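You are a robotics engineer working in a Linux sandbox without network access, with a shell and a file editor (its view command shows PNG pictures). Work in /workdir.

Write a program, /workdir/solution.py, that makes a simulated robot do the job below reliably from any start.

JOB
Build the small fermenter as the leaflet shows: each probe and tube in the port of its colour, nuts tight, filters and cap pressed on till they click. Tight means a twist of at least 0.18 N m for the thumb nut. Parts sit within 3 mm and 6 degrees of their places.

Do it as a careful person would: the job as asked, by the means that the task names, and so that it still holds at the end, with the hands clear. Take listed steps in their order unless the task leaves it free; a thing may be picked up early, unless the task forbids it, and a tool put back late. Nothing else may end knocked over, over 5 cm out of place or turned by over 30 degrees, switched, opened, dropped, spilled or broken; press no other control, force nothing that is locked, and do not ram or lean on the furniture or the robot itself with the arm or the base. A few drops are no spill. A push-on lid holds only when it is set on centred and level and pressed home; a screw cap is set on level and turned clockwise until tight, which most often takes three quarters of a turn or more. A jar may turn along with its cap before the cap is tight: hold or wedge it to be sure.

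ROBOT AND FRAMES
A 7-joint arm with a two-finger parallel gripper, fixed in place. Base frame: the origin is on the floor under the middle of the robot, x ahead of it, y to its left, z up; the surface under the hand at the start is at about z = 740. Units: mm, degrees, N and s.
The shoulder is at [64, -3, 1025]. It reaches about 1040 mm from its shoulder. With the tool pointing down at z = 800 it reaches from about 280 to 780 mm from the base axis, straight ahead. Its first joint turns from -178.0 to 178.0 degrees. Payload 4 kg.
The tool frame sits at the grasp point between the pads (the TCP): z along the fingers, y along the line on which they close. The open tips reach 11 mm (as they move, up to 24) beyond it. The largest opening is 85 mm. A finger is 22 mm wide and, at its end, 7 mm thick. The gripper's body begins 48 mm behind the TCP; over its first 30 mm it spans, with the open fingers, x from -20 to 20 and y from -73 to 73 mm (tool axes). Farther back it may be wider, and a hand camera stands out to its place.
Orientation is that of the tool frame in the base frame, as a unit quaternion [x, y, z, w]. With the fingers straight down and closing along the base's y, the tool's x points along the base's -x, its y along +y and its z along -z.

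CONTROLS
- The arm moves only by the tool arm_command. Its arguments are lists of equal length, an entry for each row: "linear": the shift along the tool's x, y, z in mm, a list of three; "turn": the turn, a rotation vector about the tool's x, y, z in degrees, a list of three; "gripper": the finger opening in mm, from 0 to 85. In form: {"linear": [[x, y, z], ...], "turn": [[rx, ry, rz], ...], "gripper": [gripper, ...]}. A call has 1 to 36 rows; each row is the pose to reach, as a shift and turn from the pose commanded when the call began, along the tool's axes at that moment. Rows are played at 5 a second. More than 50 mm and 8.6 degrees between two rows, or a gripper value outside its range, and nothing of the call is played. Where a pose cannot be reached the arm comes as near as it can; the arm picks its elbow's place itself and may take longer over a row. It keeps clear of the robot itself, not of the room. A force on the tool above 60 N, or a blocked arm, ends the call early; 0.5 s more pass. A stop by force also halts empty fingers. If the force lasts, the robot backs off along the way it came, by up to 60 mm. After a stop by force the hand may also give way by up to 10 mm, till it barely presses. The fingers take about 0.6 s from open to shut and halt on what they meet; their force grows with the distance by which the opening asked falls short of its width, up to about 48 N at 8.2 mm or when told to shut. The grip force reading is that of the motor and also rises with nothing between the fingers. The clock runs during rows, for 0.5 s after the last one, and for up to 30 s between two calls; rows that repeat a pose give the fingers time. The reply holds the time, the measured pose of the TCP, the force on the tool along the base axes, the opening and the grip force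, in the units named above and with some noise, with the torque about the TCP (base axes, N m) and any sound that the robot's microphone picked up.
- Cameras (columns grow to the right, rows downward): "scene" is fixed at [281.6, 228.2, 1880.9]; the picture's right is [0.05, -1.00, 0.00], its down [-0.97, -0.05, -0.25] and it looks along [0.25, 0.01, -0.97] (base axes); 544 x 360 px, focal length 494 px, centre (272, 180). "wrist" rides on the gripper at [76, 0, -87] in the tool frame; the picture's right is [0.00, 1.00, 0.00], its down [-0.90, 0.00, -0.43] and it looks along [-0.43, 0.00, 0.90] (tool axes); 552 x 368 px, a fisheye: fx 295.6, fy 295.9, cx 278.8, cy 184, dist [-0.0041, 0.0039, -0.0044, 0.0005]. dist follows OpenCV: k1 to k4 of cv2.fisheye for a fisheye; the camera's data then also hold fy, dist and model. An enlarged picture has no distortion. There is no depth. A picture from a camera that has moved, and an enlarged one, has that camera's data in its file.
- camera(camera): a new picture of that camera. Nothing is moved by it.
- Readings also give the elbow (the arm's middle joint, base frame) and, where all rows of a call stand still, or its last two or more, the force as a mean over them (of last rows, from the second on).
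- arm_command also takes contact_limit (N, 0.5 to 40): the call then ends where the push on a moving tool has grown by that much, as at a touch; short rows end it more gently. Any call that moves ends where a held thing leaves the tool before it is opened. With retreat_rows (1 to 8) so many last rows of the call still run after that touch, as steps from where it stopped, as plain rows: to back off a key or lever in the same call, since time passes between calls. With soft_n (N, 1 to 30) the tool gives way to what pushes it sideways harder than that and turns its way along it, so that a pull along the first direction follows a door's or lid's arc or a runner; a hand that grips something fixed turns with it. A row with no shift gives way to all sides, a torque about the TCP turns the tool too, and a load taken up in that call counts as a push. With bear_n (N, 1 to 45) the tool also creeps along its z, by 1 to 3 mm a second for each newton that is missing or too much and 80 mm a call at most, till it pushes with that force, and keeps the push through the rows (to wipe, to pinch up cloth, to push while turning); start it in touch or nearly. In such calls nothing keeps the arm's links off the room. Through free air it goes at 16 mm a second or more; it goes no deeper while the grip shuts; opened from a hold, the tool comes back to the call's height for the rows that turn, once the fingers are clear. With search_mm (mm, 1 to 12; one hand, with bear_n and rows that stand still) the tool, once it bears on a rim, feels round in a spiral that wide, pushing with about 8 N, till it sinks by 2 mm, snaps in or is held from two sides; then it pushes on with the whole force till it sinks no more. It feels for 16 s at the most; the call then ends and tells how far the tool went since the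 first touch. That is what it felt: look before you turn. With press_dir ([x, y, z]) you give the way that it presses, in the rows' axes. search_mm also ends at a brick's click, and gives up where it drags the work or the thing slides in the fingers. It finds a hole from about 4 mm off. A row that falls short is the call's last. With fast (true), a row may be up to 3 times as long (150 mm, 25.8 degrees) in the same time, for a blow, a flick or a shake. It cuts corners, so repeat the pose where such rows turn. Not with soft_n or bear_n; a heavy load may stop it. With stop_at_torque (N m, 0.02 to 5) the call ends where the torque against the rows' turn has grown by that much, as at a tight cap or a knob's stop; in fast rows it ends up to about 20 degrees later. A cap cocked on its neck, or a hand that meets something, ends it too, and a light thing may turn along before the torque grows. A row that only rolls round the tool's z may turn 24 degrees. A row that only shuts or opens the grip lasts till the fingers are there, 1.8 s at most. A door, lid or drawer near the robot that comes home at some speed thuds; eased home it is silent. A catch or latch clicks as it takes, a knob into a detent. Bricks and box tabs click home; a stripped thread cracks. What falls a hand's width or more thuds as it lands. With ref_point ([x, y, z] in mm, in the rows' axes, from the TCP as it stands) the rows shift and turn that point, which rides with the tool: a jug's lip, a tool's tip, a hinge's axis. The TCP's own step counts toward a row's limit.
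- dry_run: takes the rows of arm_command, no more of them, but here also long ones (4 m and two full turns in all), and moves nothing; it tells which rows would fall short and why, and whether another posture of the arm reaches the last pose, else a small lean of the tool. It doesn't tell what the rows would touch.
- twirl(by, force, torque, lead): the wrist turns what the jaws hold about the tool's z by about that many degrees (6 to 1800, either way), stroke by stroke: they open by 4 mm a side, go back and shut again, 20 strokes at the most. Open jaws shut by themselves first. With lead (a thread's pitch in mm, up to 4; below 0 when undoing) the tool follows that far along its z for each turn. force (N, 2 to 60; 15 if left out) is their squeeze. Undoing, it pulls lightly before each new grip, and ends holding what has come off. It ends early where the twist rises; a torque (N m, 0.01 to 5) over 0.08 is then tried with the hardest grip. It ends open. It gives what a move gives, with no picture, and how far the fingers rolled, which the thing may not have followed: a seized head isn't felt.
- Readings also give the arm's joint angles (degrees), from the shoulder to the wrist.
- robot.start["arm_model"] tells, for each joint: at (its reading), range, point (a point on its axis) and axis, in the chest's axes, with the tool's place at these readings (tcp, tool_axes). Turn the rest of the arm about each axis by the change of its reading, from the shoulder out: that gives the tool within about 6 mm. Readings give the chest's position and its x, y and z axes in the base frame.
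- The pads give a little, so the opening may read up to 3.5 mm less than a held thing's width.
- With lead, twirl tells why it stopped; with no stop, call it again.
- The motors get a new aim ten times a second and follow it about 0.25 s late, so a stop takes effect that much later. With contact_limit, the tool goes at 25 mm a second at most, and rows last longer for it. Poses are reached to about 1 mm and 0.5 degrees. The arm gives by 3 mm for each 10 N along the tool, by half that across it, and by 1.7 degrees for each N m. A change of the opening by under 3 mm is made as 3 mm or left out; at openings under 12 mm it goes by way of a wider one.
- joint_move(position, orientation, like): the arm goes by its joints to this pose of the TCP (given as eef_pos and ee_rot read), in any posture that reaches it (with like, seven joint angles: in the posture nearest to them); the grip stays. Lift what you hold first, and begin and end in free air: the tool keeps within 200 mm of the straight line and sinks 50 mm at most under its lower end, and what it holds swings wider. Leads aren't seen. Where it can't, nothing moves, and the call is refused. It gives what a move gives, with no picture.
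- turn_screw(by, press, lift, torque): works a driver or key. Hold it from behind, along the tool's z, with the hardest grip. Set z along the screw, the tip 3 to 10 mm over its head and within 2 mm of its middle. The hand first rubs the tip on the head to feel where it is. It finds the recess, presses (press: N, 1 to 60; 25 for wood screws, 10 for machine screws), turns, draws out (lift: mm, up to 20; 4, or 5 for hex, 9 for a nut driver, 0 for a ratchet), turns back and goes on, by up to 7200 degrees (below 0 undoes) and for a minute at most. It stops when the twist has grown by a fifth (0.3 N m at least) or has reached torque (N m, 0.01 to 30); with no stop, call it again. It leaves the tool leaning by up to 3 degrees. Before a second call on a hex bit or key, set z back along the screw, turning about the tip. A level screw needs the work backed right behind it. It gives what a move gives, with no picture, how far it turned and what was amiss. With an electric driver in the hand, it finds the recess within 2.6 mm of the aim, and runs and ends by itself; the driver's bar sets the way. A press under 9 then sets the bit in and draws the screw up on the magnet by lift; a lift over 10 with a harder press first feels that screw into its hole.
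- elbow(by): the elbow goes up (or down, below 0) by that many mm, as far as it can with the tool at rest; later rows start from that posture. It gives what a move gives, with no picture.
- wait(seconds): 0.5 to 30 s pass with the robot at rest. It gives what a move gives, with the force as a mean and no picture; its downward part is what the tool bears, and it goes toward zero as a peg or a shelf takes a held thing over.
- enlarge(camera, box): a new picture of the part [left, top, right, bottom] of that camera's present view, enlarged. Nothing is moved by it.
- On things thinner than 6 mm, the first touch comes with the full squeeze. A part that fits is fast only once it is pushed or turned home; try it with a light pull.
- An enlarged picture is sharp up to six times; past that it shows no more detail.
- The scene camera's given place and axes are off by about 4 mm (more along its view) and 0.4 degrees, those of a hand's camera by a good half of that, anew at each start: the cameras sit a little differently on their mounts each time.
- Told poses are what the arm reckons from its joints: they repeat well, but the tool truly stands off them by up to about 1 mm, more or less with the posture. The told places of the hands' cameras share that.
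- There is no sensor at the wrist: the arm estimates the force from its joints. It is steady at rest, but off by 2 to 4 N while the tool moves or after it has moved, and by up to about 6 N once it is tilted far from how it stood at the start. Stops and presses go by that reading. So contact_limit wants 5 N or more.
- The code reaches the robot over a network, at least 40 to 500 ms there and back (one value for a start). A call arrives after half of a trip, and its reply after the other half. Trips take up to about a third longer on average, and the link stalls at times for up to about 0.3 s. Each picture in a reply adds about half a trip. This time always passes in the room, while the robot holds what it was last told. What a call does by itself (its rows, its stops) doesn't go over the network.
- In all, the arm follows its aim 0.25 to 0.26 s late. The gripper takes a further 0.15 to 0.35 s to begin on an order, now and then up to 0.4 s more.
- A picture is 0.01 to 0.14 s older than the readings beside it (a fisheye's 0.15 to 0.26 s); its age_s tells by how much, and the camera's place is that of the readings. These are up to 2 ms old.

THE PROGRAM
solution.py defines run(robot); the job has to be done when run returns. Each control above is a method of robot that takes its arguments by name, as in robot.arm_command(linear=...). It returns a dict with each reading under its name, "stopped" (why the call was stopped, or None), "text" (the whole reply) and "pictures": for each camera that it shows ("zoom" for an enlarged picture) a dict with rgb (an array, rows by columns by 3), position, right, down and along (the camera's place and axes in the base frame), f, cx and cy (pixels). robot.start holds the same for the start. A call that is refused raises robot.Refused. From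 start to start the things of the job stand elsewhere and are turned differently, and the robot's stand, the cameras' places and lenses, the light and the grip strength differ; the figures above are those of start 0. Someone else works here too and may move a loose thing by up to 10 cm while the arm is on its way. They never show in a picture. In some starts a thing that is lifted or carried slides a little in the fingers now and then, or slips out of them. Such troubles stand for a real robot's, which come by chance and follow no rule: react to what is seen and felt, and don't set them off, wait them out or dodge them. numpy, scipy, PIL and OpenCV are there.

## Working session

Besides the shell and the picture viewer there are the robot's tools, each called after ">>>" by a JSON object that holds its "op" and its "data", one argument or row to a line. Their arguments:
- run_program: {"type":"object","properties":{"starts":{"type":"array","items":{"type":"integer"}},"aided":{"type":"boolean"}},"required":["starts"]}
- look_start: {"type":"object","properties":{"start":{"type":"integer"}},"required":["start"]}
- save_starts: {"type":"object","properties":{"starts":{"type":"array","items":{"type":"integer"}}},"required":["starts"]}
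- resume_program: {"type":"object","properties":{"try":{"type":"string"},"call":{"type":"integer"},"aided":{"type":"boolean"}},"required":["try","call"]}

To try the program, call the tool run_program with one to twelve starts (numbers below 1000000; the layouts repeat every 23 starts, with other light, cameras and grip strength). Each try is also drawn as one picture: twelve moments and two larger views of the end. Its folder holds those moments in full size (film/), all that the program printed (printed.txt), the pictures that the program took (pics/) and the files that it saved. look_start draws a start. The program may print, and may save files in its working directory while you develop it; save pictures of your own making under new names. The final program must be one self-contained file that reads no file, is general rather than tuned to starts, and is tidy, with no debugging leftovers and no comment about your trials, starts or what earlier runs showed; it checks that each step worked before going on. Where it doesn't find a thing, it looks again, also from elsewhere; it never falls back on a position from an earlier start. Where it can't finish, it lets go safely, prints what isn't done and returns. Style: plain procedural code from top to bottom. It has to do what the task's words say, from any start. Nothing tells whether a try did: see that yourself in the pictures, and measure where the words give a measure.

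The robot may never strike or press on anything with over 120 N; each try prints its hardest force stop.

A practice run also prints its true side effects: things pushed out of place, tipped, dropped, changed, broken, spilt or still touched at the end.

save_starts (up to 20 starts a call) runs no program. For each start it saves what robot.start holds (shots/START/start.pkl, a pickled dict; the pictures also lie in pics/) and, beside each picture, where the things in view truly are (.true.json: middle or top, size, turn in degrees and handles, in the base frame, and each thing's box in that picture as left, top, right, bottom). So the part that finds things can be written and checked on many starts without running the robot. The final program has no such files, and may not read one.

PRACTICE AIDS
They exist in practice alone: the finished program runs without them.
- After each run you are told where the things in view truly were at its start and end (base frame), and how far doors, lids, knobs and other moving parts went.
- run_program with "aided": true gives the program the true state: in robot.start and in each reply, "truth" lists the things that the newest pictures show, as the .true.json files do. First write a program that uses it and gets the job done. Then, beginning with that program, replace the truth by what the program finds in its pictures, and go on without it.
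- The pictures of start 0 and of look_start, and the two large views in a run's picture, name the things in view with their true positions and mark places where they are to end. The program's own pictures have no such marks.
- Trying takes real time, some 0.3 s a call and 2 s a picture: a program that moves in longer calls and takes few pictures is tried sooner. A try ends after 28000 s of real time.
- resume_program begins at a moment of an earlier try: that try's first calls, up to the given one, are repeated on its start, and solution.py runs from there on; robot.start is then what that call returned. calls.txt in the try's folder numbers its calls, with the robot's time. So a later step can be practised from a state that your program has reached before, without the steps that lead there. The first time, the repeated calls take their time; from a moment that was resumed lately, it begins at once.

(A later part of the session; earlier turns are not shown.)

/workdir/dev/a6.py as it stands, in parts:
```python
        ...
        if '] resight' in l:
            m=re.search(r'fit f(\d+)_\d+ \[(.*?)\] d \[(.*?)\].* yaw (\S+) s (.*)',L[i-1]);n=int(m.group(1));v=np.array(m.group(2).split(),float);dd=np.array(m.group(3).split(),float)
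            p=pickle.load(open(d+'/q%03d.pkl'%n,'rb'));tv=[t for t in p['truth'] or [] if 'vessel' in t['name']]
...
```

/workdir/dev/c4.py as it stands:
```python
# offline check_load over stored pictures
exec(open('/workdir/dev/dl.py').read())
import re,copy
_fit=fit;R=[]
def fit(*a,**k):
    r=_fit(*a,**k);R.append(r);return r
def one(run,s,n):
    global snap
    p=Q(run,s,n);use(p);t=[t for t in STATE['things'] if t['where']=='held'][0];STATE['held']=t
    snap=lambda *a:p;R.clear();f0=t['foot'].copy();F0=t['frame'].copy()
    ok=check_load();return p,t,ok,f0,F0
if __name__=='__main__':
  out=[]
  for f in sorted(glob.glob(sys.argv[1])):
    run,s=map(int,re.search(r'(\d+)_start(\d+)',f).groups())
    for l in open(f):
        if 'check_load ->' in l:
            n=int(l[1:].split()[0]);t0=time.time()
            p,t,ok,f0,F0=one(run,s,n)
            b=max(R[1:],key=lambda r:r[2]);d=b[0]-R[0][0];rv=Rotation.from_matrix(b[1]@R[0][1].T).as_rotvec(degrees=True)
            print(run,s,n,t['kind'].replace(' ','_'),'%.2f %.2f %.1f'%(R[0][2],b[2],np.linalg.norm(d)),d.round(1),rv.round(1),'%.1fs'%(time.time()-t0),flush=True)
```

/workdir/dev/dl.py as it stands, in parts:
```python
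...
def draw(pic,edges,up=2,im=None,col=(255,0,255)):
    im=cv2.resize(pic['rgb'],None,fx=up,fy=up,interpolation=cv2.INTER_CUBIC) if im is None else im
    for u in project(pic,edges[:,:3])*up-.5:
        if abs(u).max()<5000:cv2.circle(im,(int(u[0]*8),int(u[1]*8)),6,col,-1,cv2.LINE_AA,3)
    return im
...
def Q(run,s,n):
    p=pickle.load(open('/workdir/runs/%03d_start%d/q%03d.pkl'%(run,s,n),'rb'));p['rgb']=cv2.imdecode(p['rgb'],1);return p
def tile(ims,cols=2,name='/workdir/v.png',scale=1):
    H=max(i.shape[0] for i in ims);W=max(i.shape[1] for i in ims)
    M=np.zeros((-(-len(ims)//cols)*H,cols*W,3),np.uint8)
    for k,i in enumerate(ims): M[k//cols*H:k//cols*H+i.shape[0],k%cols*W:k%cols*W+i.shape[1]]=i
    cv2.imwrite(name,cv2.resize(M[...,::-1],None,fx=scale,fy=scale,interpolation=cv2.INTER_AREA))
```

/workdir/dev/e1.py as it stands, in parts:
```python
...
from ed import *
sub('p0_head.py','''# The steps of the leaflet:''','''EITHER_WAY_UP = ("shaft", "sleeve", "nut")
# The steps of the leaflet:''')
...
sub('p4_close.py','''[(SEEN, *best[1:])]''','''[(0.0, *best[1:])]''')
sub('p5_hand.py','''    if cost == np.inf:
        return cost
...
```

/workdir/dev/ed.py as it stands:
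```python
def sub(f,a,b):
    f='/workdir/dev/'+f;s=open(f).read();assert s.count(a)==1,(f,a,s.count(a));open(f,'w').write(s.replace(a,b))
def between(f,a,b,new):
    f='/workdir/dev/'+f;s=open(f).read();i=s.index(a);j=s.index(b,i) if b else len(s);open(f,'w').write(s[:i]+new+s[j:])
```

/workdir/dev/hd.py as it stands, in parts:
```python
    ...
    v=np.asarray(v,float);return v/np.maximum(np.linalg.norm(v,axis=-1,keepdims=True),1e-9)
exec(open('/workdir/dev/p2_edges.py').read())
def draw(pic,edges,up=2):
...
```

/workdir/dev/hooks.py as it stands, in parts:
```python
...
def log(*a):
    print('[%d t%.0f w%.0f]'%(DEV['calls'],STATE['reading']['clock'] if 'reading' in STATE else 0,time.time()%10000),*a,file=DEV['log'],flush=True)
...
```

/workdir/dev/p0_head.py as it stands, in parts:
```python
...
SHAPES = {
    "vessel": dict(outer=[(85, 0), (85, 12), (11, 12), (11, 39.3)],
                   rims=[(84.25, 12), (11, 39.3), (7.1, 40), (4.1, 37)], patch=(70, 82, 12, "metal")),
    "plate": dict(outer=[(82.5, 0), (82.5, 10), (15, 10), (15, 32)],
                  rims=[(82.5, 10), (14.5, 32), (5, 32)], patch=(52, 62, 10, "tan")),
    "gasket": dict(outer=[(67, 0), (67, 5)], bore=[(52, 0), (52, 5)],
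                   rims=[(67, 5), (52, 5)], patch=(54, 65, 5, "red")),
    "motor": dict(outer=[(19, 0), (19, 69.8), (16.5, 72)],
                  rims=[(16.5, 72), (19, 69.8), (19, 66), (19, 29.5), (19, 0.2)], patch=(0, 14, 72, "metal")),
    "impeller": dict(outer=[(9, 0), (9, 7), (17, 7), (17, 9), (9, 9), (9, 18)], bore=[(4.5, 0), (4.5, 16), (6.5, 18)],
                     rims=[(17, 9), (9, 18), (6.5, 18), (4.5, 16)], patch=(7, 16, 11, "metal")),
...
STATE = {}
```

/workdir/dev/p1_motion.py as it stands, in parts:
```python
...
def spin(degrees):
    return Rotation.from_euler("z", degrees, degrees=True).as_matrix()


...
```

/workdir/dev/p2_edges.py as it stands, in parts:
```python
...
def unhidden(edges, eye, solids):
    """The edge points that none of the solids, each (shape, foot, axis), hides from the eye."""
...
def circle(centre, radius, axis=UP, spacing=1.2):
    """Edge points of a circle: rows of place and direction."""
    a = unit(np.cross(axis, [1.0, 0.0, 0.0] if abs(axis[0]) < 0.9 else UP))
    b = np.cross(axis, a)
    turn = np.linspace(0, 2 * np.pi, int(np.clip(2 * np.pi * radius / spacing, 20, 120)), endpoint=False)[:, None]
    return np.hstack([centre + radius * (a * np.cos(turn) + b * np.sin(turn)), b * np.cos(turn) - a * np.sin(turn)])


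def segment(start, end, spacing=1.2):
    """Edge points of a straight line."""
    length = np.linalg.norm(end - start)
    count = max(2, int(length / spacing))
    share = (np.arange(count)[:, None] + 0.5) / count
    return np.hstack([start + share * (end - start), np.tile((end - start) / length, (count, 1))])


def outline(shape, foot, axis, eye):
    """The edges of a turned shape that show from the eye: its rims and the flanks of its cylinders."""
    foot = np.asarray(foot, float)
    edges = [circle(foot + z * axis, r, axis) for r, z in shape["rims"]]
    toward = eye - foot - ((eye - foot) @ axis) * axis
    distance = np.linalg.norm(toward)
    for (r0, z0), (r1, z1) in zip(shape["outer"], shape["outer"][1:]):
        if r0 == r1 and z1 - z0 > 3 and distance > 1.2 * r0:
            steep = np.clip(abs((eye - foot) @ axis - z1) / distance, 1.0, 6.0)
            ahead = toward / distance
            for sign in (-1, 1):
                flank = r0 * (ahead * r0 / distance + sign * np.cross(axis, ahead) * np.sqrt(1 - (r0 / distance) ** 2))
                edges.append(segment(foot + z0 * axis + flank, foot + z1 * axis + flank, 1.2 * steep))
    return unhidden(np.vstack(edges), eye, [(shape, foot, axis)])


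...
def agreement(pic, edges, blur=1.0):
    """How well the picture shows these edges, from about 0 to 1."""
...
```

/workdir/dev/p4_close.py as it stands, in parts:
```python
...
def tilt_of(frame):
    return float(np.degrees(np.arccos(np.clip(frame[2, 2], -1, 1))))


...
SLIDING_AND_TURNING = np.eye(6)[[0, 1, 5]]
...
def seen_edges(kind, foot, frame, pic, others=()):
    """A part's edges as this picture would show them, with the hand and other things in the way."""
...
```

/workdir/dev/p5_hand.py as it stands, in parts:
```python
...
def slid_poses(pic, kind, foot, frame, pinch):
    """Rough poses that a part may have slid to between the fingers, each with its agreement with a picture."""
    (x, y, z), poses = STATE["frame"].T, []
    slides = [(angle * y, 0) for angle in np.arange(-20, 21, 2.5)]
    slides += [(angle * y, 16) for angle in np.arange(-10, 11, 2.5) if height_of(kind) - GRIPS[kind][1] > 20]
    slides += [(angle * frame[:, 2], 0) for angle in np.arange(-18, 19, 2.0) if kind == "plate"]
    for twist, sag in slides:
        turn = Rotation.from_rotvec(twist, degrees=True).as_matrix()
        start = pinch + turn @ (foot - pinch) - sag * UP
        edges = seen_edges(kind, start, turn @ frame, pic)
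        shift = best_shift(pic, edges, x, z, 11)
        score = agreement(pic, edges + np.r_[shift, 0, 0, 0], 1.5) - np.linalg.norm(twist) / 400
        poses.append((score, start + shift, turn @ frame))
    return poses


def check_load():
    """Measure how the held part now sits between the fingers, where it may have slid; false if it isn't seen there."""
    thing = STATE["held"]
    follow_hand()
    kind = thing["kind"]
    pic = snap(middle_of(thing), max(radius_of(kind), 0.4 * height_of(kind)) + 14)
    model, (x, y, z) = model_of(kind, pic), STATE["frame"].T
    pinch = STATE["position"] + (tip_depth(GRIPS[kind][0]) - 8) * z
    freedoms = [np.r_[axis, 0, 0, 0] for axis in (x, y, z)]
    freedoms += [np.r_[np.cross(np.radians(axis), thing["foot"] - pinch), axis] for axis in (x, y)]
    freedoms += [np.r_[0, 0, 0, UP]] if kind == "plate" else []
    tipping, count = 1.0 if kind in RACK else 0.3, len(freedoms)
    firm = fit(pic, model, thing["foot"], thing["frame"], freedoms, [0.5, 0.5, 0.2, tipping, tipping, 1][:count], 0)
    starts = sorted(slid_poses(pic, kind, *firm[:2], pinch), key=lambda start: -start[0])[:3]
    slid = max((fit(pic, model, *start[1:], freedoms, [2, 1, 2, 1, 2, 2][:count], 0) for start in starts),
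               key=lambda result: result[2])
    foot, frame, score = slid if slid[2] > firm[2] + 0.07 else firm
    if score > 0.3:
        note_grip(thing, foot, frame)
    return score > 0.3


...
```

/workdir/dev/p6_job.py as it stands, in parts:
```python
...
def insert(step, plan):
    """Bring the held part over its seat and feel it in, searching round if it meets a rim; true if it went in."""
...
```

View /workdir/v.png

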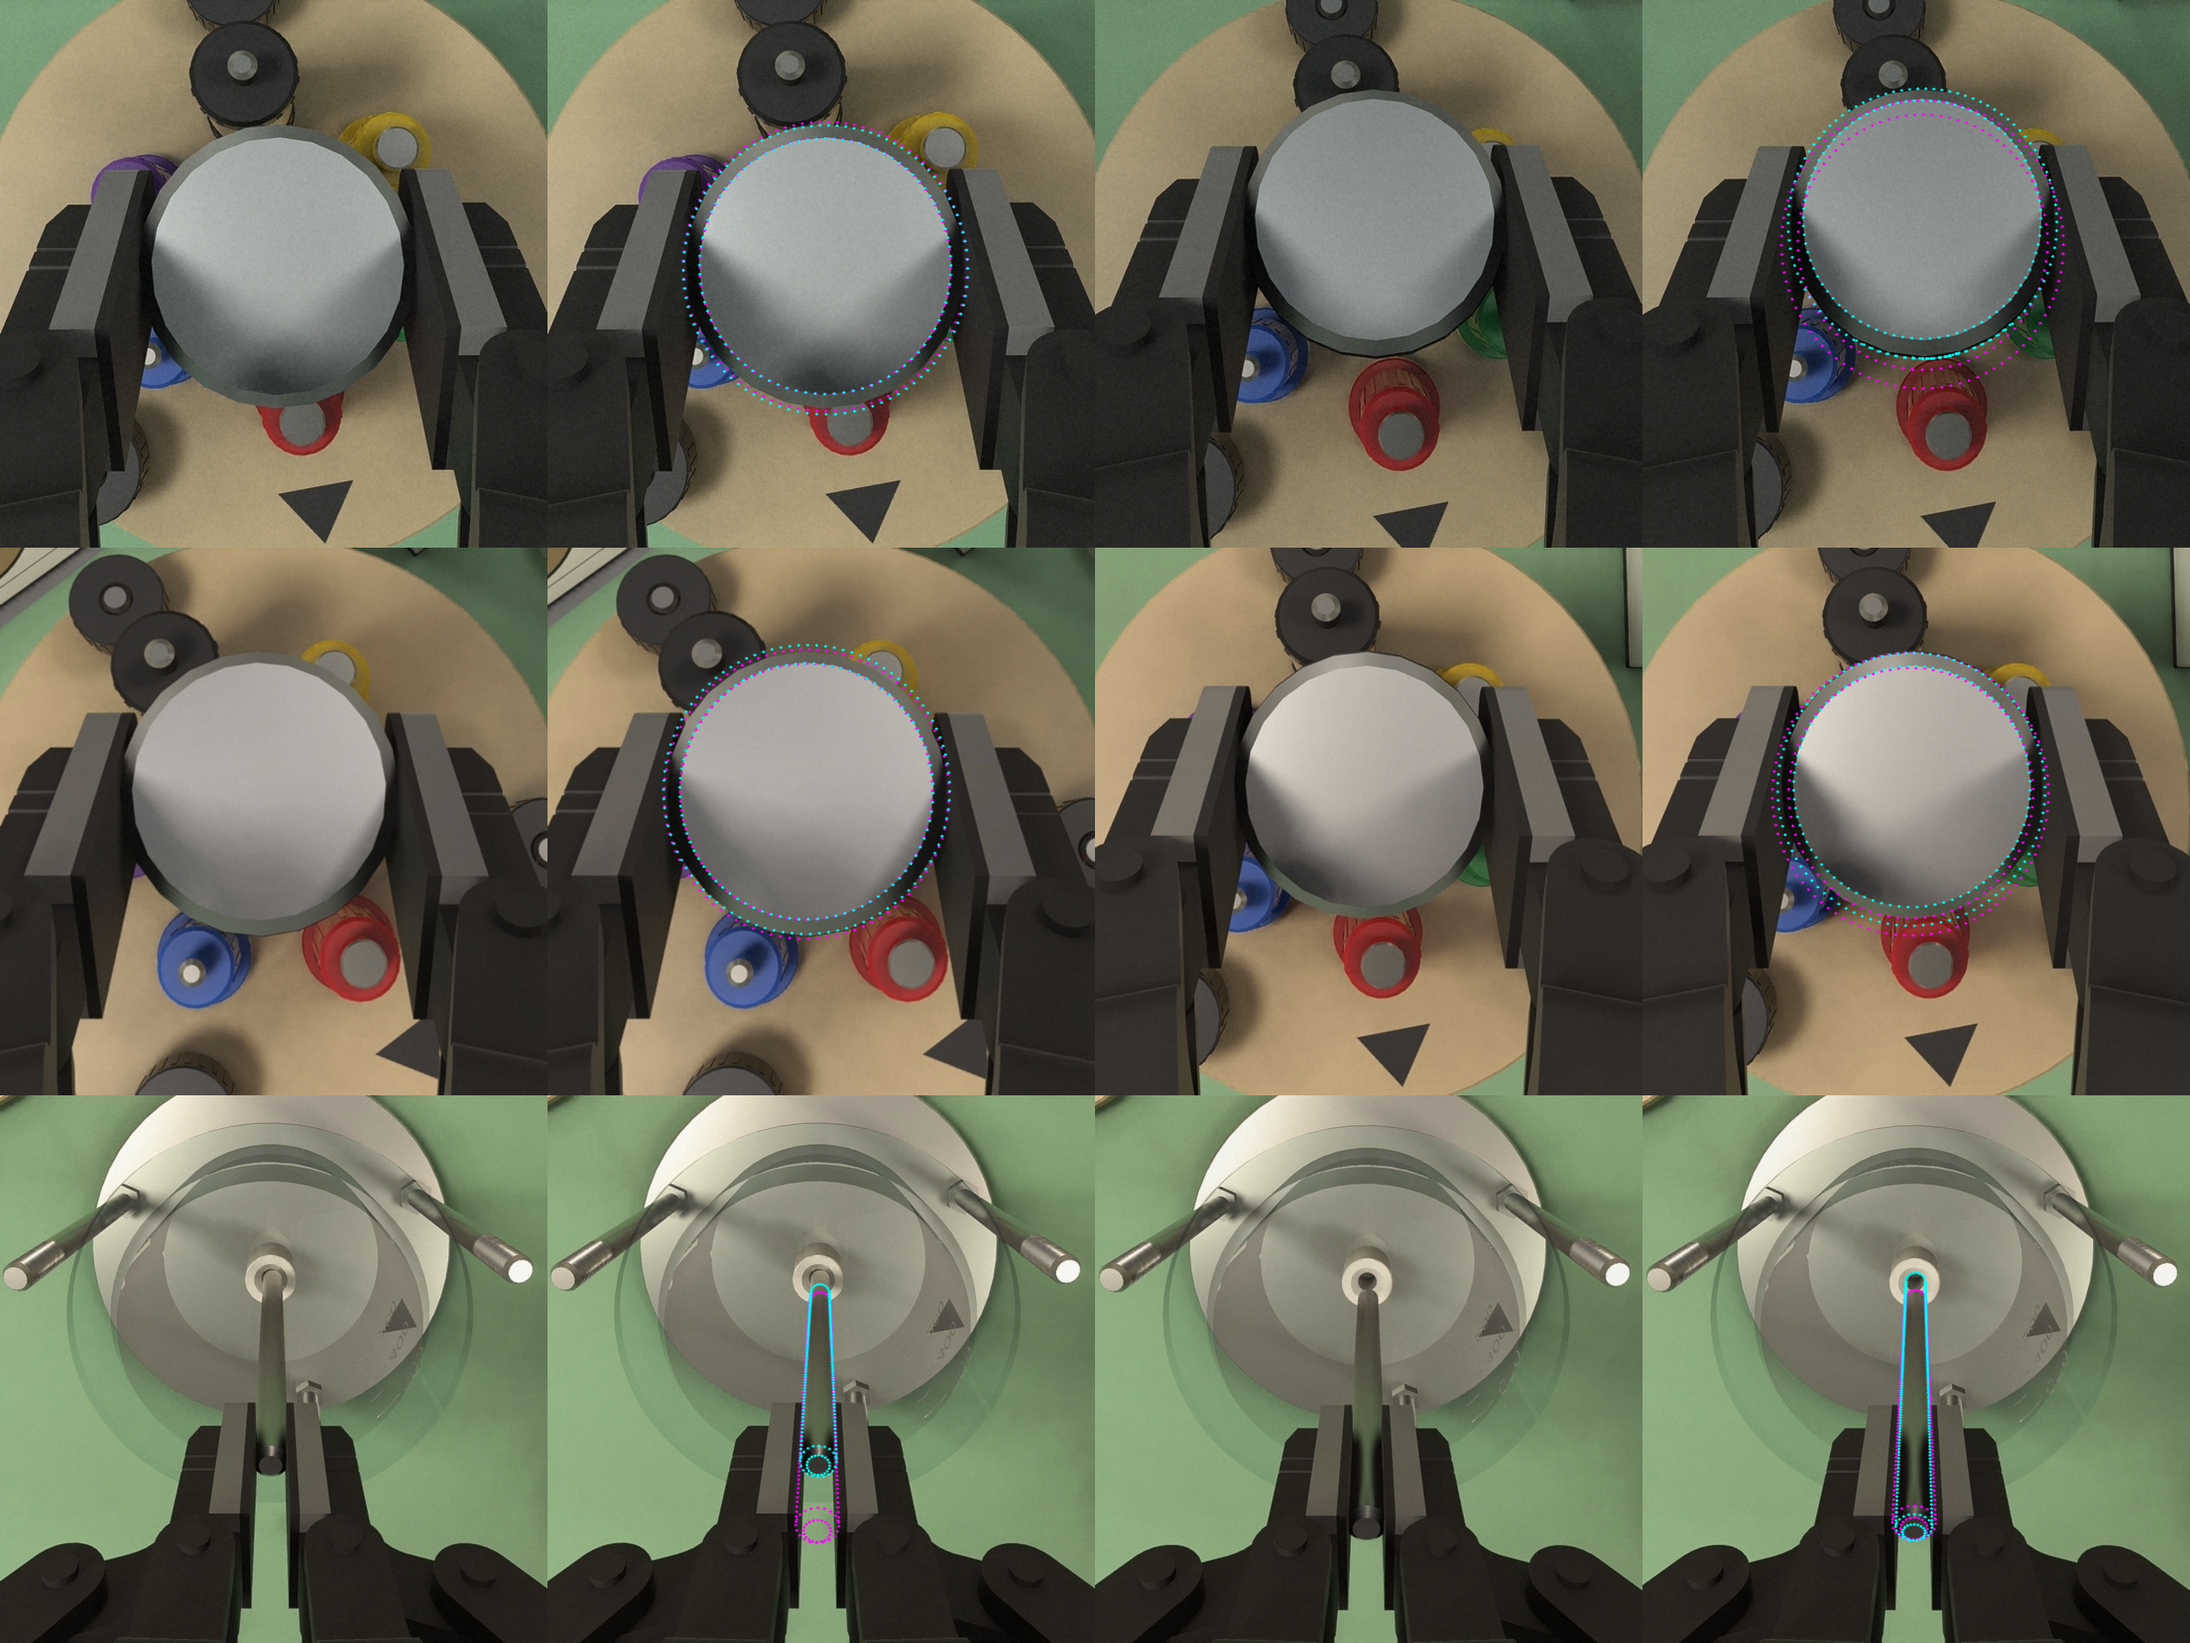

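```bash
cd /workdir; cat > dev/c6.py <<'E'
exec(open('/workdir/dev/c4.py').read().split("if __name__")[0])
cases=[(26,10,732),(26,12,722),(26,14,696),(24,2,708),(28,4,523),(28,1,420),(28,2,636),(28,3,567),(28,5,494)]
D=[]
for c in cases:
    p,t,ok,f0,F0=one(*c);D.append((p,R[0][0],R[0][1]))
# agreement of one rim as function of (r,z)
for name,sel in (('upright',D[:5]),('lying',D[5:])):
  print(name)
  for z in (72,71,70.5,70,69.5,69,68,67,66,65):
    row=[]
    for r in np.arange(16,19.6,.25):
        sh=dict(outer=[(r-.3,0),(r-.3,z-.1)])
        row.append(np.mean([agreement(p,unhidden(circle(f+z*F[:,2],r,F[:,2]),p['position'],[(SHAPES['motor'] if 0 else dict(outer=[(18,0),(18,69.5),(16,71.5)]),f,F[:,2])])) for p,f,F in sel]))
    print(z,' '.join('%3.0f'%(100*x) for x in row))
print('  ',' '.join('%.1f'%r for r in np.arange(16,19.6,.25)))
tile([D[i][0]['rgb'] for i in (5,6,7,8)],4)
E
python dev/c6.py
```

```text
upright
72   5  19  46  44  35  19   6   5   3   4   5   6   6   7   9
71   5  20  29  28  21  13  12  17  14  14   9   9  15  17  20
70.5   0  41  31  15  10   9   7   7  18  27  22  15  23  25  23
70   0   0   0 -12 -13   6   6   4   7  15  38  42  38  28  16
69.5   0   0   0   0   0 -13 -11  -0   1  10  30  54  51  31  19
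69   0   0   0   0   0   0   0 -11  -1  18  33  41  36  33  29
68   0   0   0   0   0   0   0  32  32  29  22  21  26  32  29
67   0   0   0   0   0   0   0  28  18  16  17  19  31  39  43
66   0   0   0   0   0   0   0   3  15  11  25  40  54  32  35
65   0   0   0   0   0   0   0   1  20  38  56  37  37  33  27
lying
72  16  14  25  34  42  51  56  52  44  37  30  24  21  18  15
71   3   2   1  -9 -11  -1  10  18  28  34  25  13   6   3   2
70.5   0   0  -1  -2  -2 -13  -4   9  17  30  36  25  12   7   3
70   0   0   0   0  10  10  -1  10  18  27  41  49  42  29  22
69.5   0   0   0   0   0   0  21  14  19  14  15  22  28  21   8
69   0   0   0   0   0   0  -8  -8  -4  -6  -2   6  13  16  12
68   0   0   0   0   0   0 -11  22  12   5   1  -1  -1  -3  -2
67   0   0   0   0   0   0 -11  -6  10  18  21  16   7  -4  -6
66   0   0   0   0   0   0  19  11  22  25  31  45  59  49  33
65   0   0   0   0   0   0  10   0   8   1  -2  -1   7  14  21
   16.0 16.2 16.5 16.8 17.0 17.2 17.5 17.8 18.0 18.2 18.5 18.8 19.0 19.2 19.5
```

View /workdir/v.png

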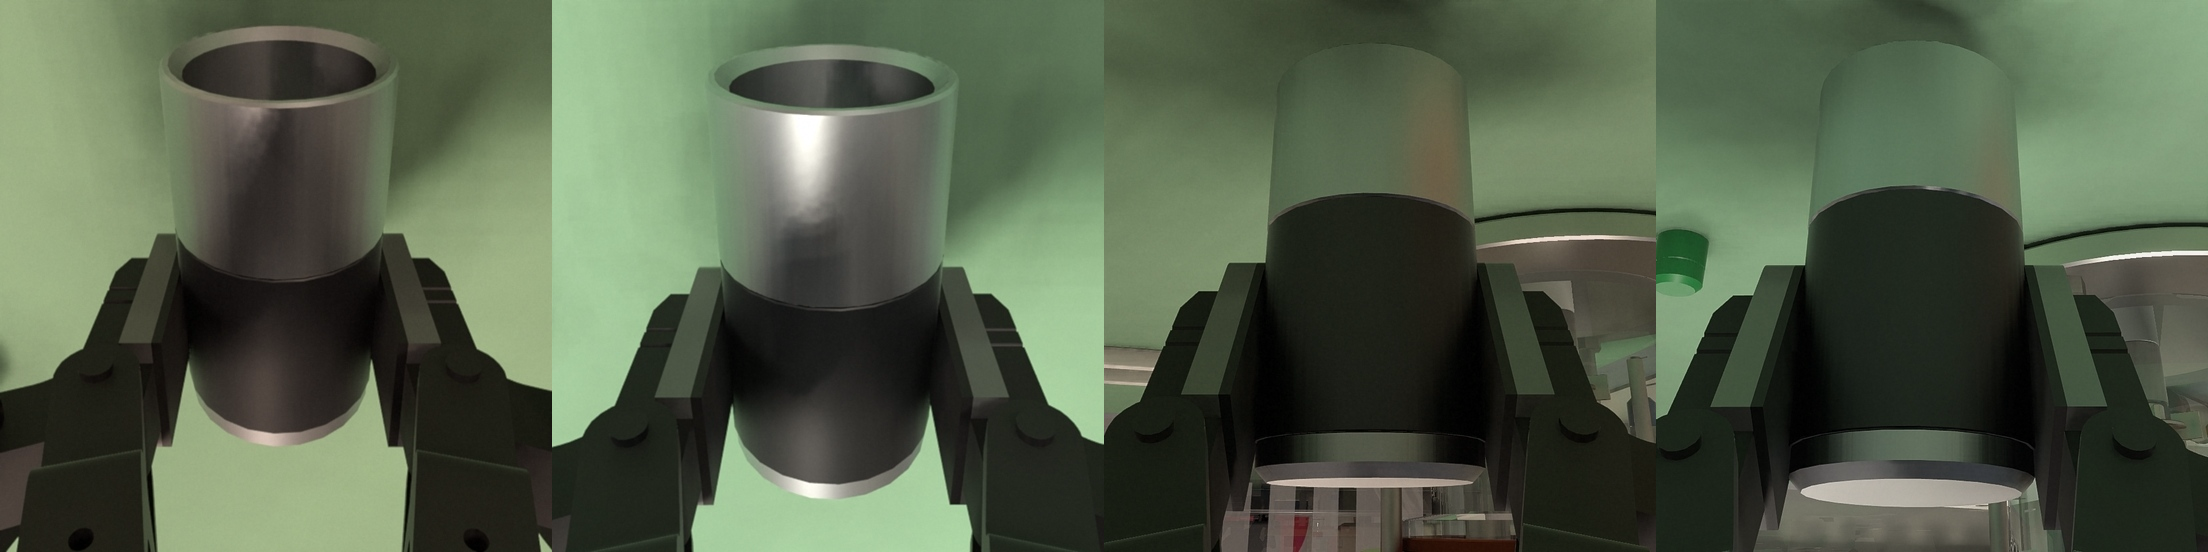

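```bash
cd /workdir; cat > dev/c6.py <<'E'
exec(open('/workdir/dev/c4.py').read().split("if __name__")[0])
cases=[(26,10,732),(26,12,722),(26,14,696),(24,2,708),(28,4,523),(28,1,420),(28,2,636),(28,3,567),(28,5,494)]
D=[]
for c in cases:
    p,t,ok,f0,F0=one(*c);D.append((p,f0,F0))
for rt,ro,zc,extra in itertools.product((16.5,16.85,17.2),(18.85,),(69.8,70.1),([(18.85,66)],[])):
    SHAPES['motor'].update(outer=[(ro,0),(ro,zc),(rt,72)],rims=[(rt,72),(ro,zc),(ro,29.7),(ro,.3)]+extra)
    S=[]
    for p,f,F in D:
        STATE['held']=None
        r=_fit(p,lambda f,F:outline(SHAPES['motor'],f,F[:,2],p['position']),f,F,np.eye(6)[:5],[1,1,2,.3,.3],0);S.append((r[2],r[0][2]-f[2]))
    S=np.array(S);print(rt,ro,zc,len(extra),S[:,0],S[:5,1])
E
python dev/c6.py
```

```text
16.5 18.85 69.8 1 [0.6  0.54 0.58 0.56 0.57 0.62 0.61 0.55 0.57] [-0.8  -0.38 -0.66 -0.67 -0.49]
16.5 18.85 69.8 0 [0.6  0.52 0.56 0.54 0.57 0.58 0.57 0.56 0.58] [-0.59 -0.17 -0.74 -0.51 -0.39]
16.5 18.85 70.1 1 [0.57 0.51 0.56 0.52 0.55 0.6  0.58 0.58 0.59] [-0.76 -0.92 -0.39 -1.31 -0.59]
16.5 18.85 70.1 0 [0.6  0.51 0.54 0.53 0.56 0.58 0.58 0.6  0.6 ] [-0.54 -0.66 -0.38 -0.78 -0.38]
16.85 18.85 69.8 1 [0.65 0.61 0.58 0.62 0.63 0.62 0.61 0.55 0.57] [-1.59 -0.77 -2.42 -1.3  -1.21]
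16.85 18.85 69.8 0 [0.64 0.59 0.57 0.6  0.62 0.58 0.57 0.56 0.58] [-1.53 -0.7  -2.44 -1.33 -1.15]
16.85 18.85 70.1 1 [0.63 0.6  0.59 0.61 0.61 0.6  0.58 0.56 0.57] [-1.67 -1.09 -2.58 -1.52 -1.35]
16.85 18.85 70.1 0 [0.62 0.58 0.38 0.59 0.6  0.58 0.58 0.58 0.58] [-1.54 -1.08  1.14 -1.45 -1.28]
17.2 18.85 69.8 1 [0.56 0.52 0.38 0.54 0.54 0.62 0.62 0.56 0.56] [-2.54 -0.99 -0.37 -1.61 -1.39]
17.2 18.85 69.8 0 [0.54 0.43 0.41 0.51 0.52 0.58 0.58 0.56 0.57] [-2.53  1.21 -3.75 -1.71 -1.34]
17.2 18.85 70.1 1 [0.55 0.51 0.46 0.53 0.52 0.6  0.58 0.55 0.55] [-2.45 -1.18 -2.31 -1.77 -1.61]
17.2 18.85 70.1 0 [0.53 0.48 0.44 0.5  0.5  0.58 0.58 0.57 0.55] [-2.52 -1.13 -3.76 -1.74 -1.56]
```

```bash
cd /workdir; cat > dev/e2.py <<'E'
import sys;sys.path.insert(0,'dev')
from ed import *
between('p0_head.py','''    "motor": dict(outer''','''    "impeller": dict(outer''','''    "motor": dict(outer=[(18.9, 0), (18.9, 69.8), (16.8, 72)],
                  rims=[(16.8, 72), (18.9, 69.8), (18.9, 66), (18.9, 29.6), (18.9, 0.2)], patch=(0, 14, 72, "metal")),
''')
sub('p2_edges.py','''            steep = np.clip(abs((eye - foot) @ axis - z1) / distance, 1.0, 6.0)
''','''            spacing = max(1.2 * np.clip(abs((eye - foot) @ axis - z1) / distance, 1.0, 6.0), (z1 - z0) / 30)
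''')
sub('p2_edges.py','''flank, 1.2 * steep))''','''flank, spacing))''')
sub('p5_hand.py','''        score = agreement(pic, edges + np.r_[shift, 0, 0, 0], 1.5) - np.linalg.norm(twist) / 400
''','''        score = agreement(pic, edges + np.r_[shift, 0, 0, 0], 1.5) - abs(twist @ y) / 200
''')
between('p5_hand.py','''    slid = max((fit(pic, model, *start[1:]''','''    if score > 0.3:
        note_grip''','''    slid = [fit(pic, model, *start[1:], freedoms, [2, 1, 2, 1, 2, 2][:count], 0) for start in starts]
    doubts = [0.0] + [0.06 + tilt_of(firm[1].T @ frame) / 90 for _, frame, _ in slid]
    foot, frame, score = max(zip([firm] + slid, doubts), key=lambda pair: pair[0][2] - pair[1])[0]
''')
E
python dev/e2.py; cat > /tmp/p.py <<'E'
s=open('/workdir/dev/c4.py').read()
s=s.replace("b=max(R[1:],key=lambda r:r[2]);d=","b=max(R[1:],key=lambda r:r[2]-tilt_of(R[0][1].T@r[1])/90);d=").replace("'%.1fs'%(time.time()-t0)","'SLID' if np.abs(t['foot']-R[0][0]).max()>0 and ok else ''")
open('/workdir/dev/c4.py','w').write(s)
E
python /tmp/p.py
(python dev/c4.py 'runs/026_start*/log.txt' > /tmp/c4a.txt &  python dev/c4.py 'runs/02[48]_start*/log.txt' > /tmp/c4b.txt; wait); cat /tmp/c4[ab].txt | awk '$6>$5+0.05 || $5<0.32 || /SLID/'
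```

```text
26 10 345 nut 0.39 0.60 0.7 [-0.5 -0.4 -0.3] [-3.2  2.6  0. ] SLID
26 10 372 nut 0.49 0.63 0.4 [-0.  -0.   0.4] [-2.   1.4 -0. ] SLID
26 12 475 nut 0.38 0.58 0.5 [-0.4 -0.1 -0.1] [0.1 3.  0.2] SLID
26 12 648 condenser 0.37 0.58 1.2 [0.7 0.4 0.9] [ 0.6 -1.2  0. ] SLID
26 14 143 sleeve 0.20 0.37 2.6 [ 0.1 -0.   2.6] [-0.7 -1.1 -0.1] SLID
26 15 604 red_probe 0.32 0.61 8.9 [-4.2  0.3 -7.9] [ 0.4  1.  -0.1] SLID
26 16 649 motor 0.30 0.67 8.1 [ 5.4 -1.2 -5.9] [-0.3 -3.6  0.4] SLID
26 16 673 motor 0.18 0.70 6.9 [-2.2  1.7 -6.3] [1.3 4.5 0.3] SLID
26 3 540 yellow_probe 0.59 0.65 2.1 [-0.6  0.4 -2. ] [-0.5 -0.5  0. ] 
26 7 409 nut 0.14 0.63 2.8 [ 0.8 -2.2  1.5] [ 3.1  0.9 -0.1] SLID
26 7 415 nut 0.48 0.54 2.7 [-1.3  2.3 -0.5] [9.1 5.1 1.2] 
26 7 439 nut 0.48 0.58 2.3 [-1.1  2.   0.4] [8.4 4.5 0.6] 
26 7 466 nut 0.60 0.66 1.4 [0.7 1.2 0.1] [ 5.1 -3.   0.4] 
26 7 671 condenser 0.40 0.60 1.2 [0.7 0.5 0.8] [ 0.9 -1.2  0. ] SLID
26 7 740 motor 0.33 0.73 7.0 [ 3.1  0.3 -6.2] [ 0.8 -1.8  0.9] SLID
26 7 764 motor 0.24 0.61 12.9 [-11.1   0.5  -6.6] [ 1.5 12.3 -0.5] SLID
26 7 791 motor 0.28 0.72 13.2 [-1.1 -9.9 -8.7] [-8.3  1.5 -3. ] SLID
26 7 824 motor 0.29 0.78 3.8 [-2.2 -0.1 -3.1] [-0.3 -0.2 -0.2] SLID
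26 7 830 motor 0.34 0.75 9.5 [ 8.1 -1.9 -4.6] [-1.1 -6.1 -0.6] SLID
26 7 922 white_filter 0.28 0.63 1.0 [-0.8 -0.6  0.2] [-0.6 -0.2 -0.5] SLID
26 8 94 impeller 0.08 0.43 8.7 [-3.  -0.1 -8.2] [-0.3  0.8 -0. ] SLID
26 9 520 yellow_probe 0.61 0.67 1.5 [ 0.1  0.6 -1.4] [-0.6  0.1 -0. ] 
26 9 628 motor 0.48 0.63 2.2 [-0.3  0.3 -2.1] [-0.1 -0.2 -0. ] SLID
24 11 115 sleeve 0.19 0.42 0.6 [0.3 0.5 0.2] [0.1 1.1 0. ] SLID
24 6 766 white_filter 0.08 0.55 4.5 [ 0.4  0.2 -4.5] [-0.1  0.1  0. ] SLID
28 0 221 nut 0.61 0.68 1.4 [-0.4  1.  -1. ] [-2.3 -1.5 -0. ] 
28 2 295 plate 0.42 0.79 0.1 [ 0.1 -0.1 -0.1] [-0.1  0.1 -5.5] SLID
28 2 303 plate 0.38 0.78 1.1 [ 0.2 -0.2  1.1] [-0.6 -0.2 -5.2] SLID
28 2 567 harvest_tube 0.30 0.58 5.1 [-1.2 -0.9 -4.9] [-0.6  0.7 -0. ] SLID
28 3 96 shaft 0.57 0.64 1.7 [-0.1 -0.4 -1.7] [-2.2 -4.   0.2] 
28 4 183 plate 0.39 0.70 0.1 [-0.1  0.  -0.1] [ 0.1  0.1 -5.4] SLID
28 4 186 plate 0.38 0.71 0.2 [0.  0.1 0.2] [ 0.   0.3 -6.1] SLID
28 4 194 plate 0.30 0.69 2.1 [-0.2  0.3  2. ] [ 0.3  0.6 -7.9] SLID
28 4 197 plate 0.40 0.69 0.7 [ 0.6 -0.1  0.4] [-0.1  0.1 -5.9] SLID
28 4 572 cap 0.25 0.26 0.3 [-0.3  0.1 -0. ] [0.2 0.7 0. ] 
28 6 73 shaft 0.46 0.58 24.5 [  2.6   0.9 -24.3] [ 0.8 -2.1  0. ] SLID
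28 6 77 shaft 0.47 0.54 23.4 [ -6.5  -2.3 -22.3] [-0.8  2.3  0. ] 
28 6 85 shaft 0.44 0.58 23.9 [  2.8   1.2 -23.7] [ 0.7 -1.7  0. ] SLID
28 6 89 shaft 0.47 0.57 22.8 [ -6.5  -2.2 -21.7] [-1.   3.1 -0. ] 
28 6 97 shaft 0.47 0.59 22.7 [ -0.6  -0.2 -22.7] [-0.   0.3  0. ] SLID
28 6 104 shaft 0.45 0.55 19.5 [ -0.5  -0.1 -19.4] [-0.2  0.7  0. ] SLID
28 6 107 shaft 0.47 0.56 20.5 [ -3.6  -1.2 -20.2] [-0.7  2.3  0. ] SLID
28 6 115 shaft 0.40 0.53 17.8 [  0.6   0.2 -17.8] [0.2 0.9 0. ] SLID
28 6 188 sleeve 0.18 0.52 1.0 [-0.7  0.7 -0.4] [-0.1 -0.3  0.1] SLID
28 7 380 cap 0.11 0.52 1.7 [-0.7 -0.5  1.4] [ 0.5 -0.1 -0.3] SLID
28 7 413 cap 0.25 0.24 0.1 [0.  0.1 0.1] [-0.  -0.1  0. ] 
28 7 456 white_filter 0.27 0.64 1.0 [-0.9 -0.2  0.1] [0.8 0.3 0.6] SLID
```

```bash
cd /workdir; cat > dev/c7.py <<'E'
exec(open('/workdir/dev/c4.py').read().split("if __name__")[0])
cases=[(26,12,104),(26,13,94),(26,14,112),(26,16,94),(26,9,137),(28,3,219)]
D=[]
for c in cases:
    p,t,ok,f0,F0=one(*c);D.append((p,R[0][0],R[0][1]))
ims=[]
for p,f,F in D[:3]:
    ims+=[cv2.resize(p['rgb'][100:450,100:450],None,fx=2,fy=2,interpolation=cv2.INTER_CUBIC),draw(p,seen_edges('impeller',f,F,p),2)[200:900,200:900]]
tile(ims[::2]+ims[1::2],3)
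E
python dev/c7.py
```

```text
(no output)
```

View /workdir/v.png

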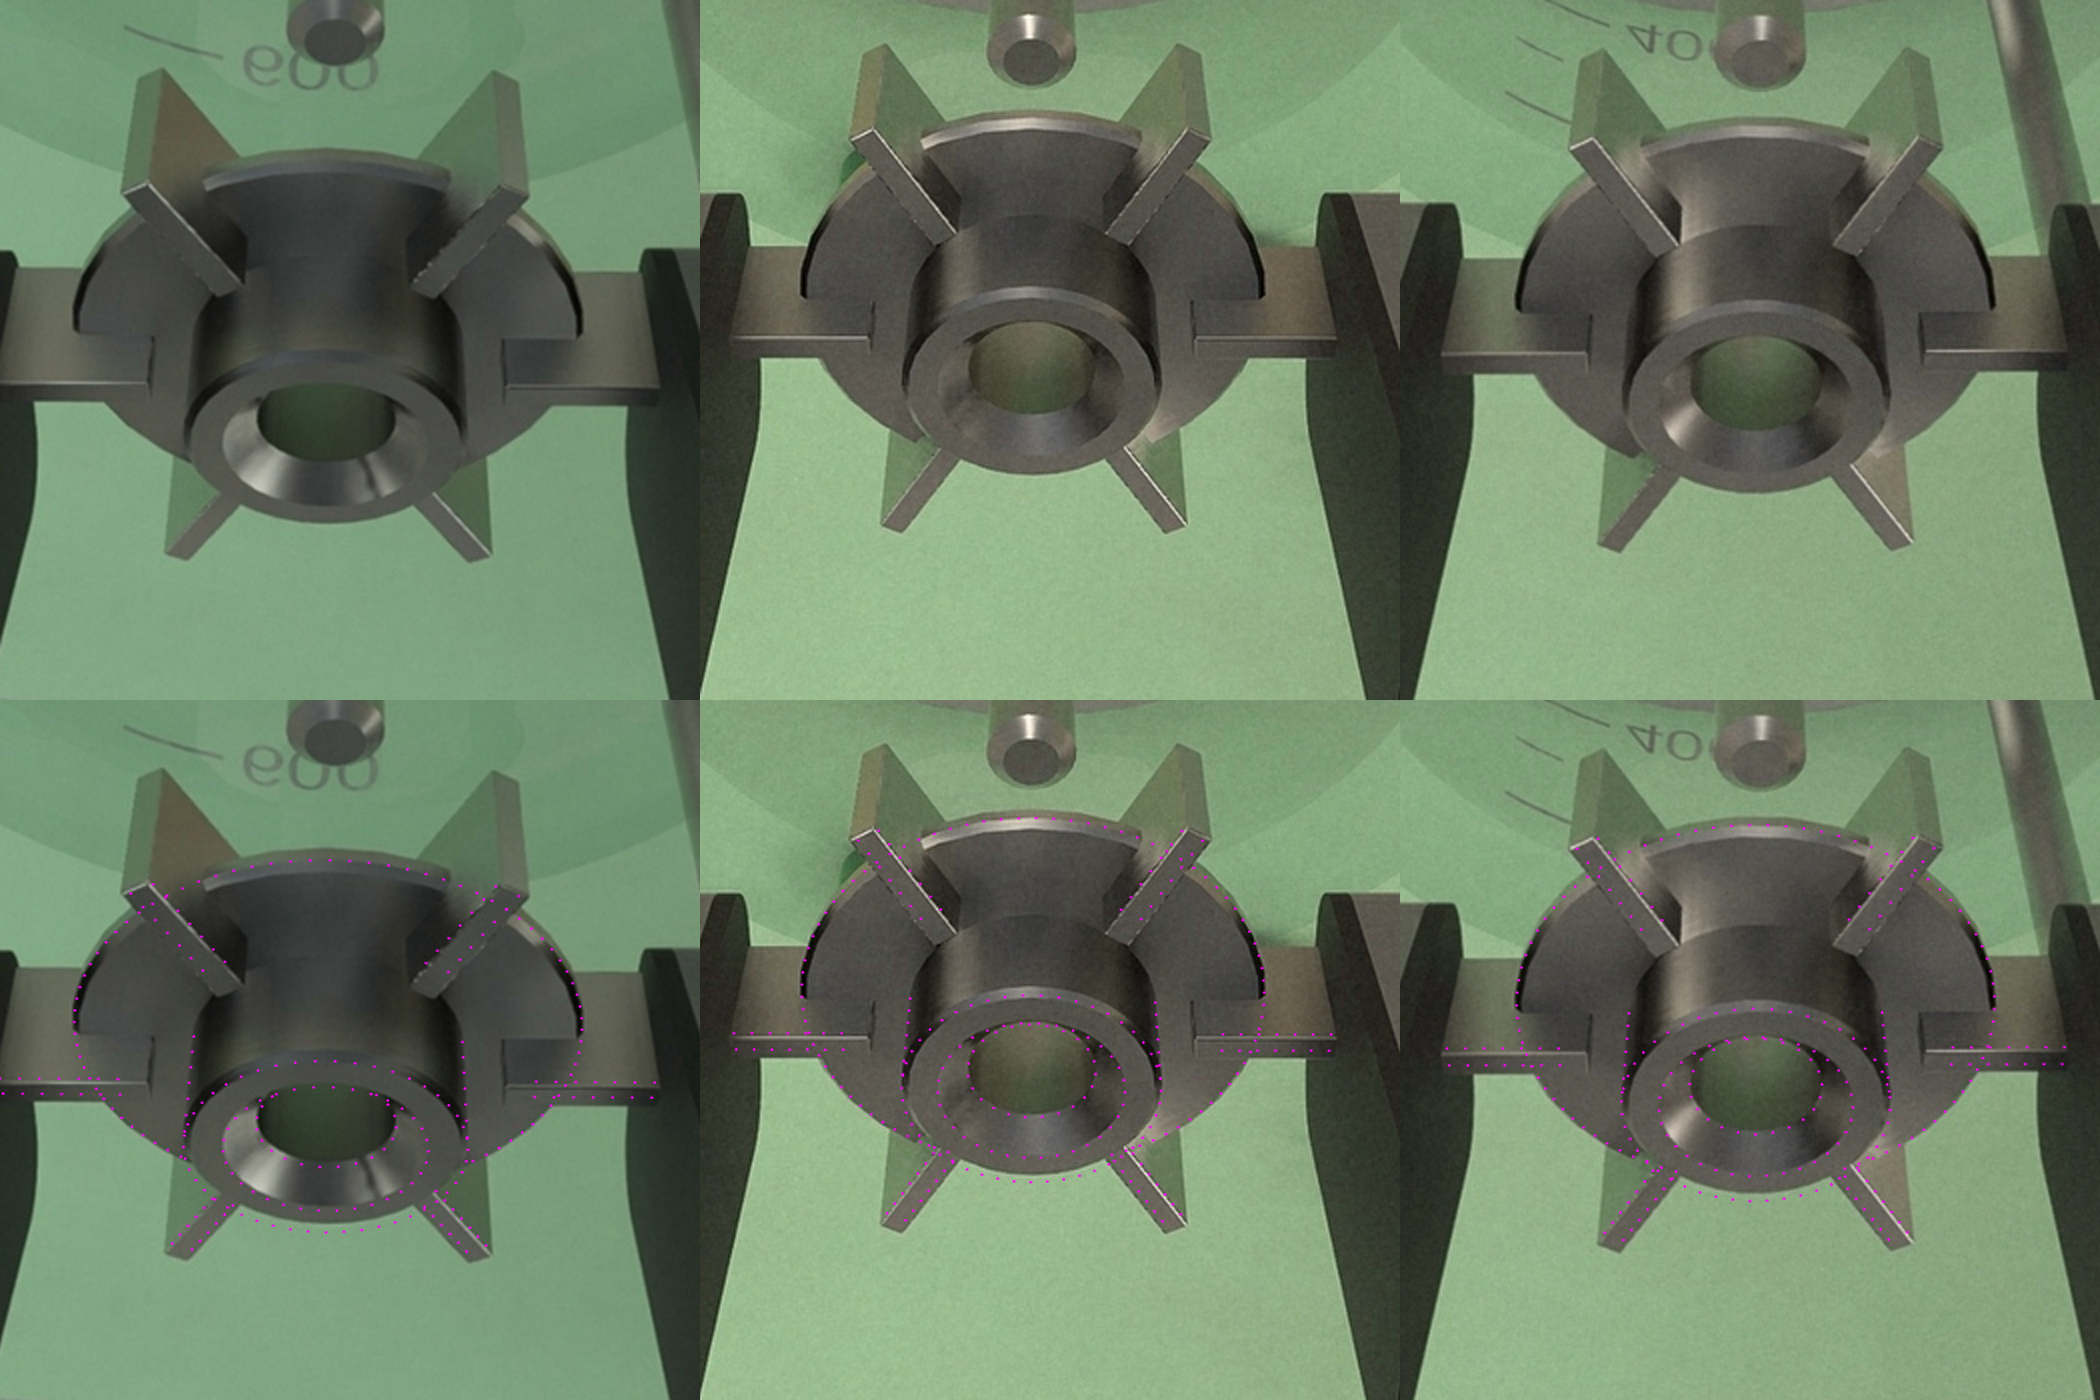

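```bash
cd /workdir; cat > dev/c8.py <<'E'
exec(open('/workdir/dev/c4.py').read().split("if __name__")[0])
cases=[(26,12,104),(26,13,94),(26,14,112),(26,16,94),(26,9,137),(28,3,219)]
D=[]
for c in cases:
    p,t,ok,f0,F0=one(*c);D.append([p,R[0][0],R[0][1],np.eye(6)[[0,1,2,3,4,5]],[.5,.5,.3,.3,.3,1]])
for s in (3,4,8,10,15):
    L=open('/workdir/runs/026_start%d/log.txt'%s).read().split('==== step 1 ')[1].split('\n')
    l=[x for x in L if '  fit ' in x][0];n=int(l[1:].split()[0]);p=Q(26,s,n)
    f=np.array(re.search(r'_\d+ \[(.*?)\]',l).group(1).split(),float);F=spin(float(re.search(r'yaw (\S+)',l).group(1)))
    D.append([p,f,F,SLIDING_AND_TURNING,[5,5,5]])
P=dict(r1=17,z1=9,r2=8.5,z2=18,r3=6.5,r4=4.4,z4=16,r5=9,z5=17.5,bz=13.5,bw=.8,b0=12)
def edges(P,f,F,p):
    sh=dict(SHAPES['impeller'],outer=[(9,0),(9,8),(P['r1'],8),(P['r1'],P['z1']),(9,P['z1']),(9,17.5),(8.5,18)],bore=[(P['r4'],0),(P['r4'],P['z4']),(P['r3'],18)],rims=[(P['r1'],P['z1']),(P['r2'],P['z2']),(P['r3'],P['z2']),(P['r4'],P['z4']),(P['r5'],P['z5'])])
    b=np.vstack([segment(f+F@spin(a)@(P['b0'],s*P['bw'],P['bz']),f+F@spin(a)@(22,s*P['bw'],P['bz'])) for a in range(0,360,60) for s in(-1,1)])
    return np.vstack([outline(sh,f,F[:,2],p['position']),unhidden(b,p['position'],[(sh,f,F[:,2])])])
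def score(P): return np.array([agreement(d[0],edges(P,d[1],d[2],d[0])) for d in D])
for it in range(4):
    for d in D: d[1],d[2],_=_fit(d[0],lambda f,F:edges(P,f,F,d[0]),d[1],d[2],d[3],d[4],0)
    for k in ('z1','r1','r2','r3','r4','z4','bz','bw','z5'):
        P[k]=round(max(P[k]+np.array([-.6,-.3,-.1,0,.1,.3,.6]),key=lambda v:score(dict(P,**{k:v})).mean()),2)
    print(P,score(P))
E
python dev/c8.py
```

```text
{'r1': 17.0, 'z1': 9.3, 'r2': 8.5, 'z2': 18, 'r3': 6.5, 'r4': 4.4, 'z4': 15.9, 'r5': 9, 'z5': 17.4, 'bz': 13.6, 'bw': 0.8, 'b0': 12} [0.51 0.5  0.49 0.48 0.54 0.54 0.56 0.51 0.61 0.53 0.5 ]
{'r1': 17.0, 'z1': 9.3, 'r2': 8.5, 'z2': 18, 'r3': 6.5, 'r4': 4.4, 'z4': 15.9, 'r5': 9, 'z5': 17.4, 'bz': 13.7, 'bw': 0.9, 'b0': 12} [0.55 0.53 0.5  0.51 0.55 0.57 0.56 0.52 0.62 0.53 0.5 ]
{'r1': 17.0, 'z1': 9.3, 'r2': 8.5, 'z2': 18, 'r3': 6.5, 'r4': 4.4, 'z4': 15.9, 'r5': 9, 'z5': 17.4, 'bz': 13.8, 'bw': 0.9, 'b0': 12} [0.57 0.54 0.53 0.53 0.57 0.57 0.56 0.53 0.63 0.54 0.52]
{'r1': 17.0, 'z1': 9.3, 'r2': 8.5, 'z2': 18, 'r3': 6.5, 'r4': 4.4, 'z4': 15.9, 'r5': 9, 'z5': 17.4, 'bz': 13.9, 'bw': 0.9, 'b0': 12} [0.57 0.55 0.54 0.54 0.57 0.59 0.56 0.53 0.63 0.53 0.52]
```

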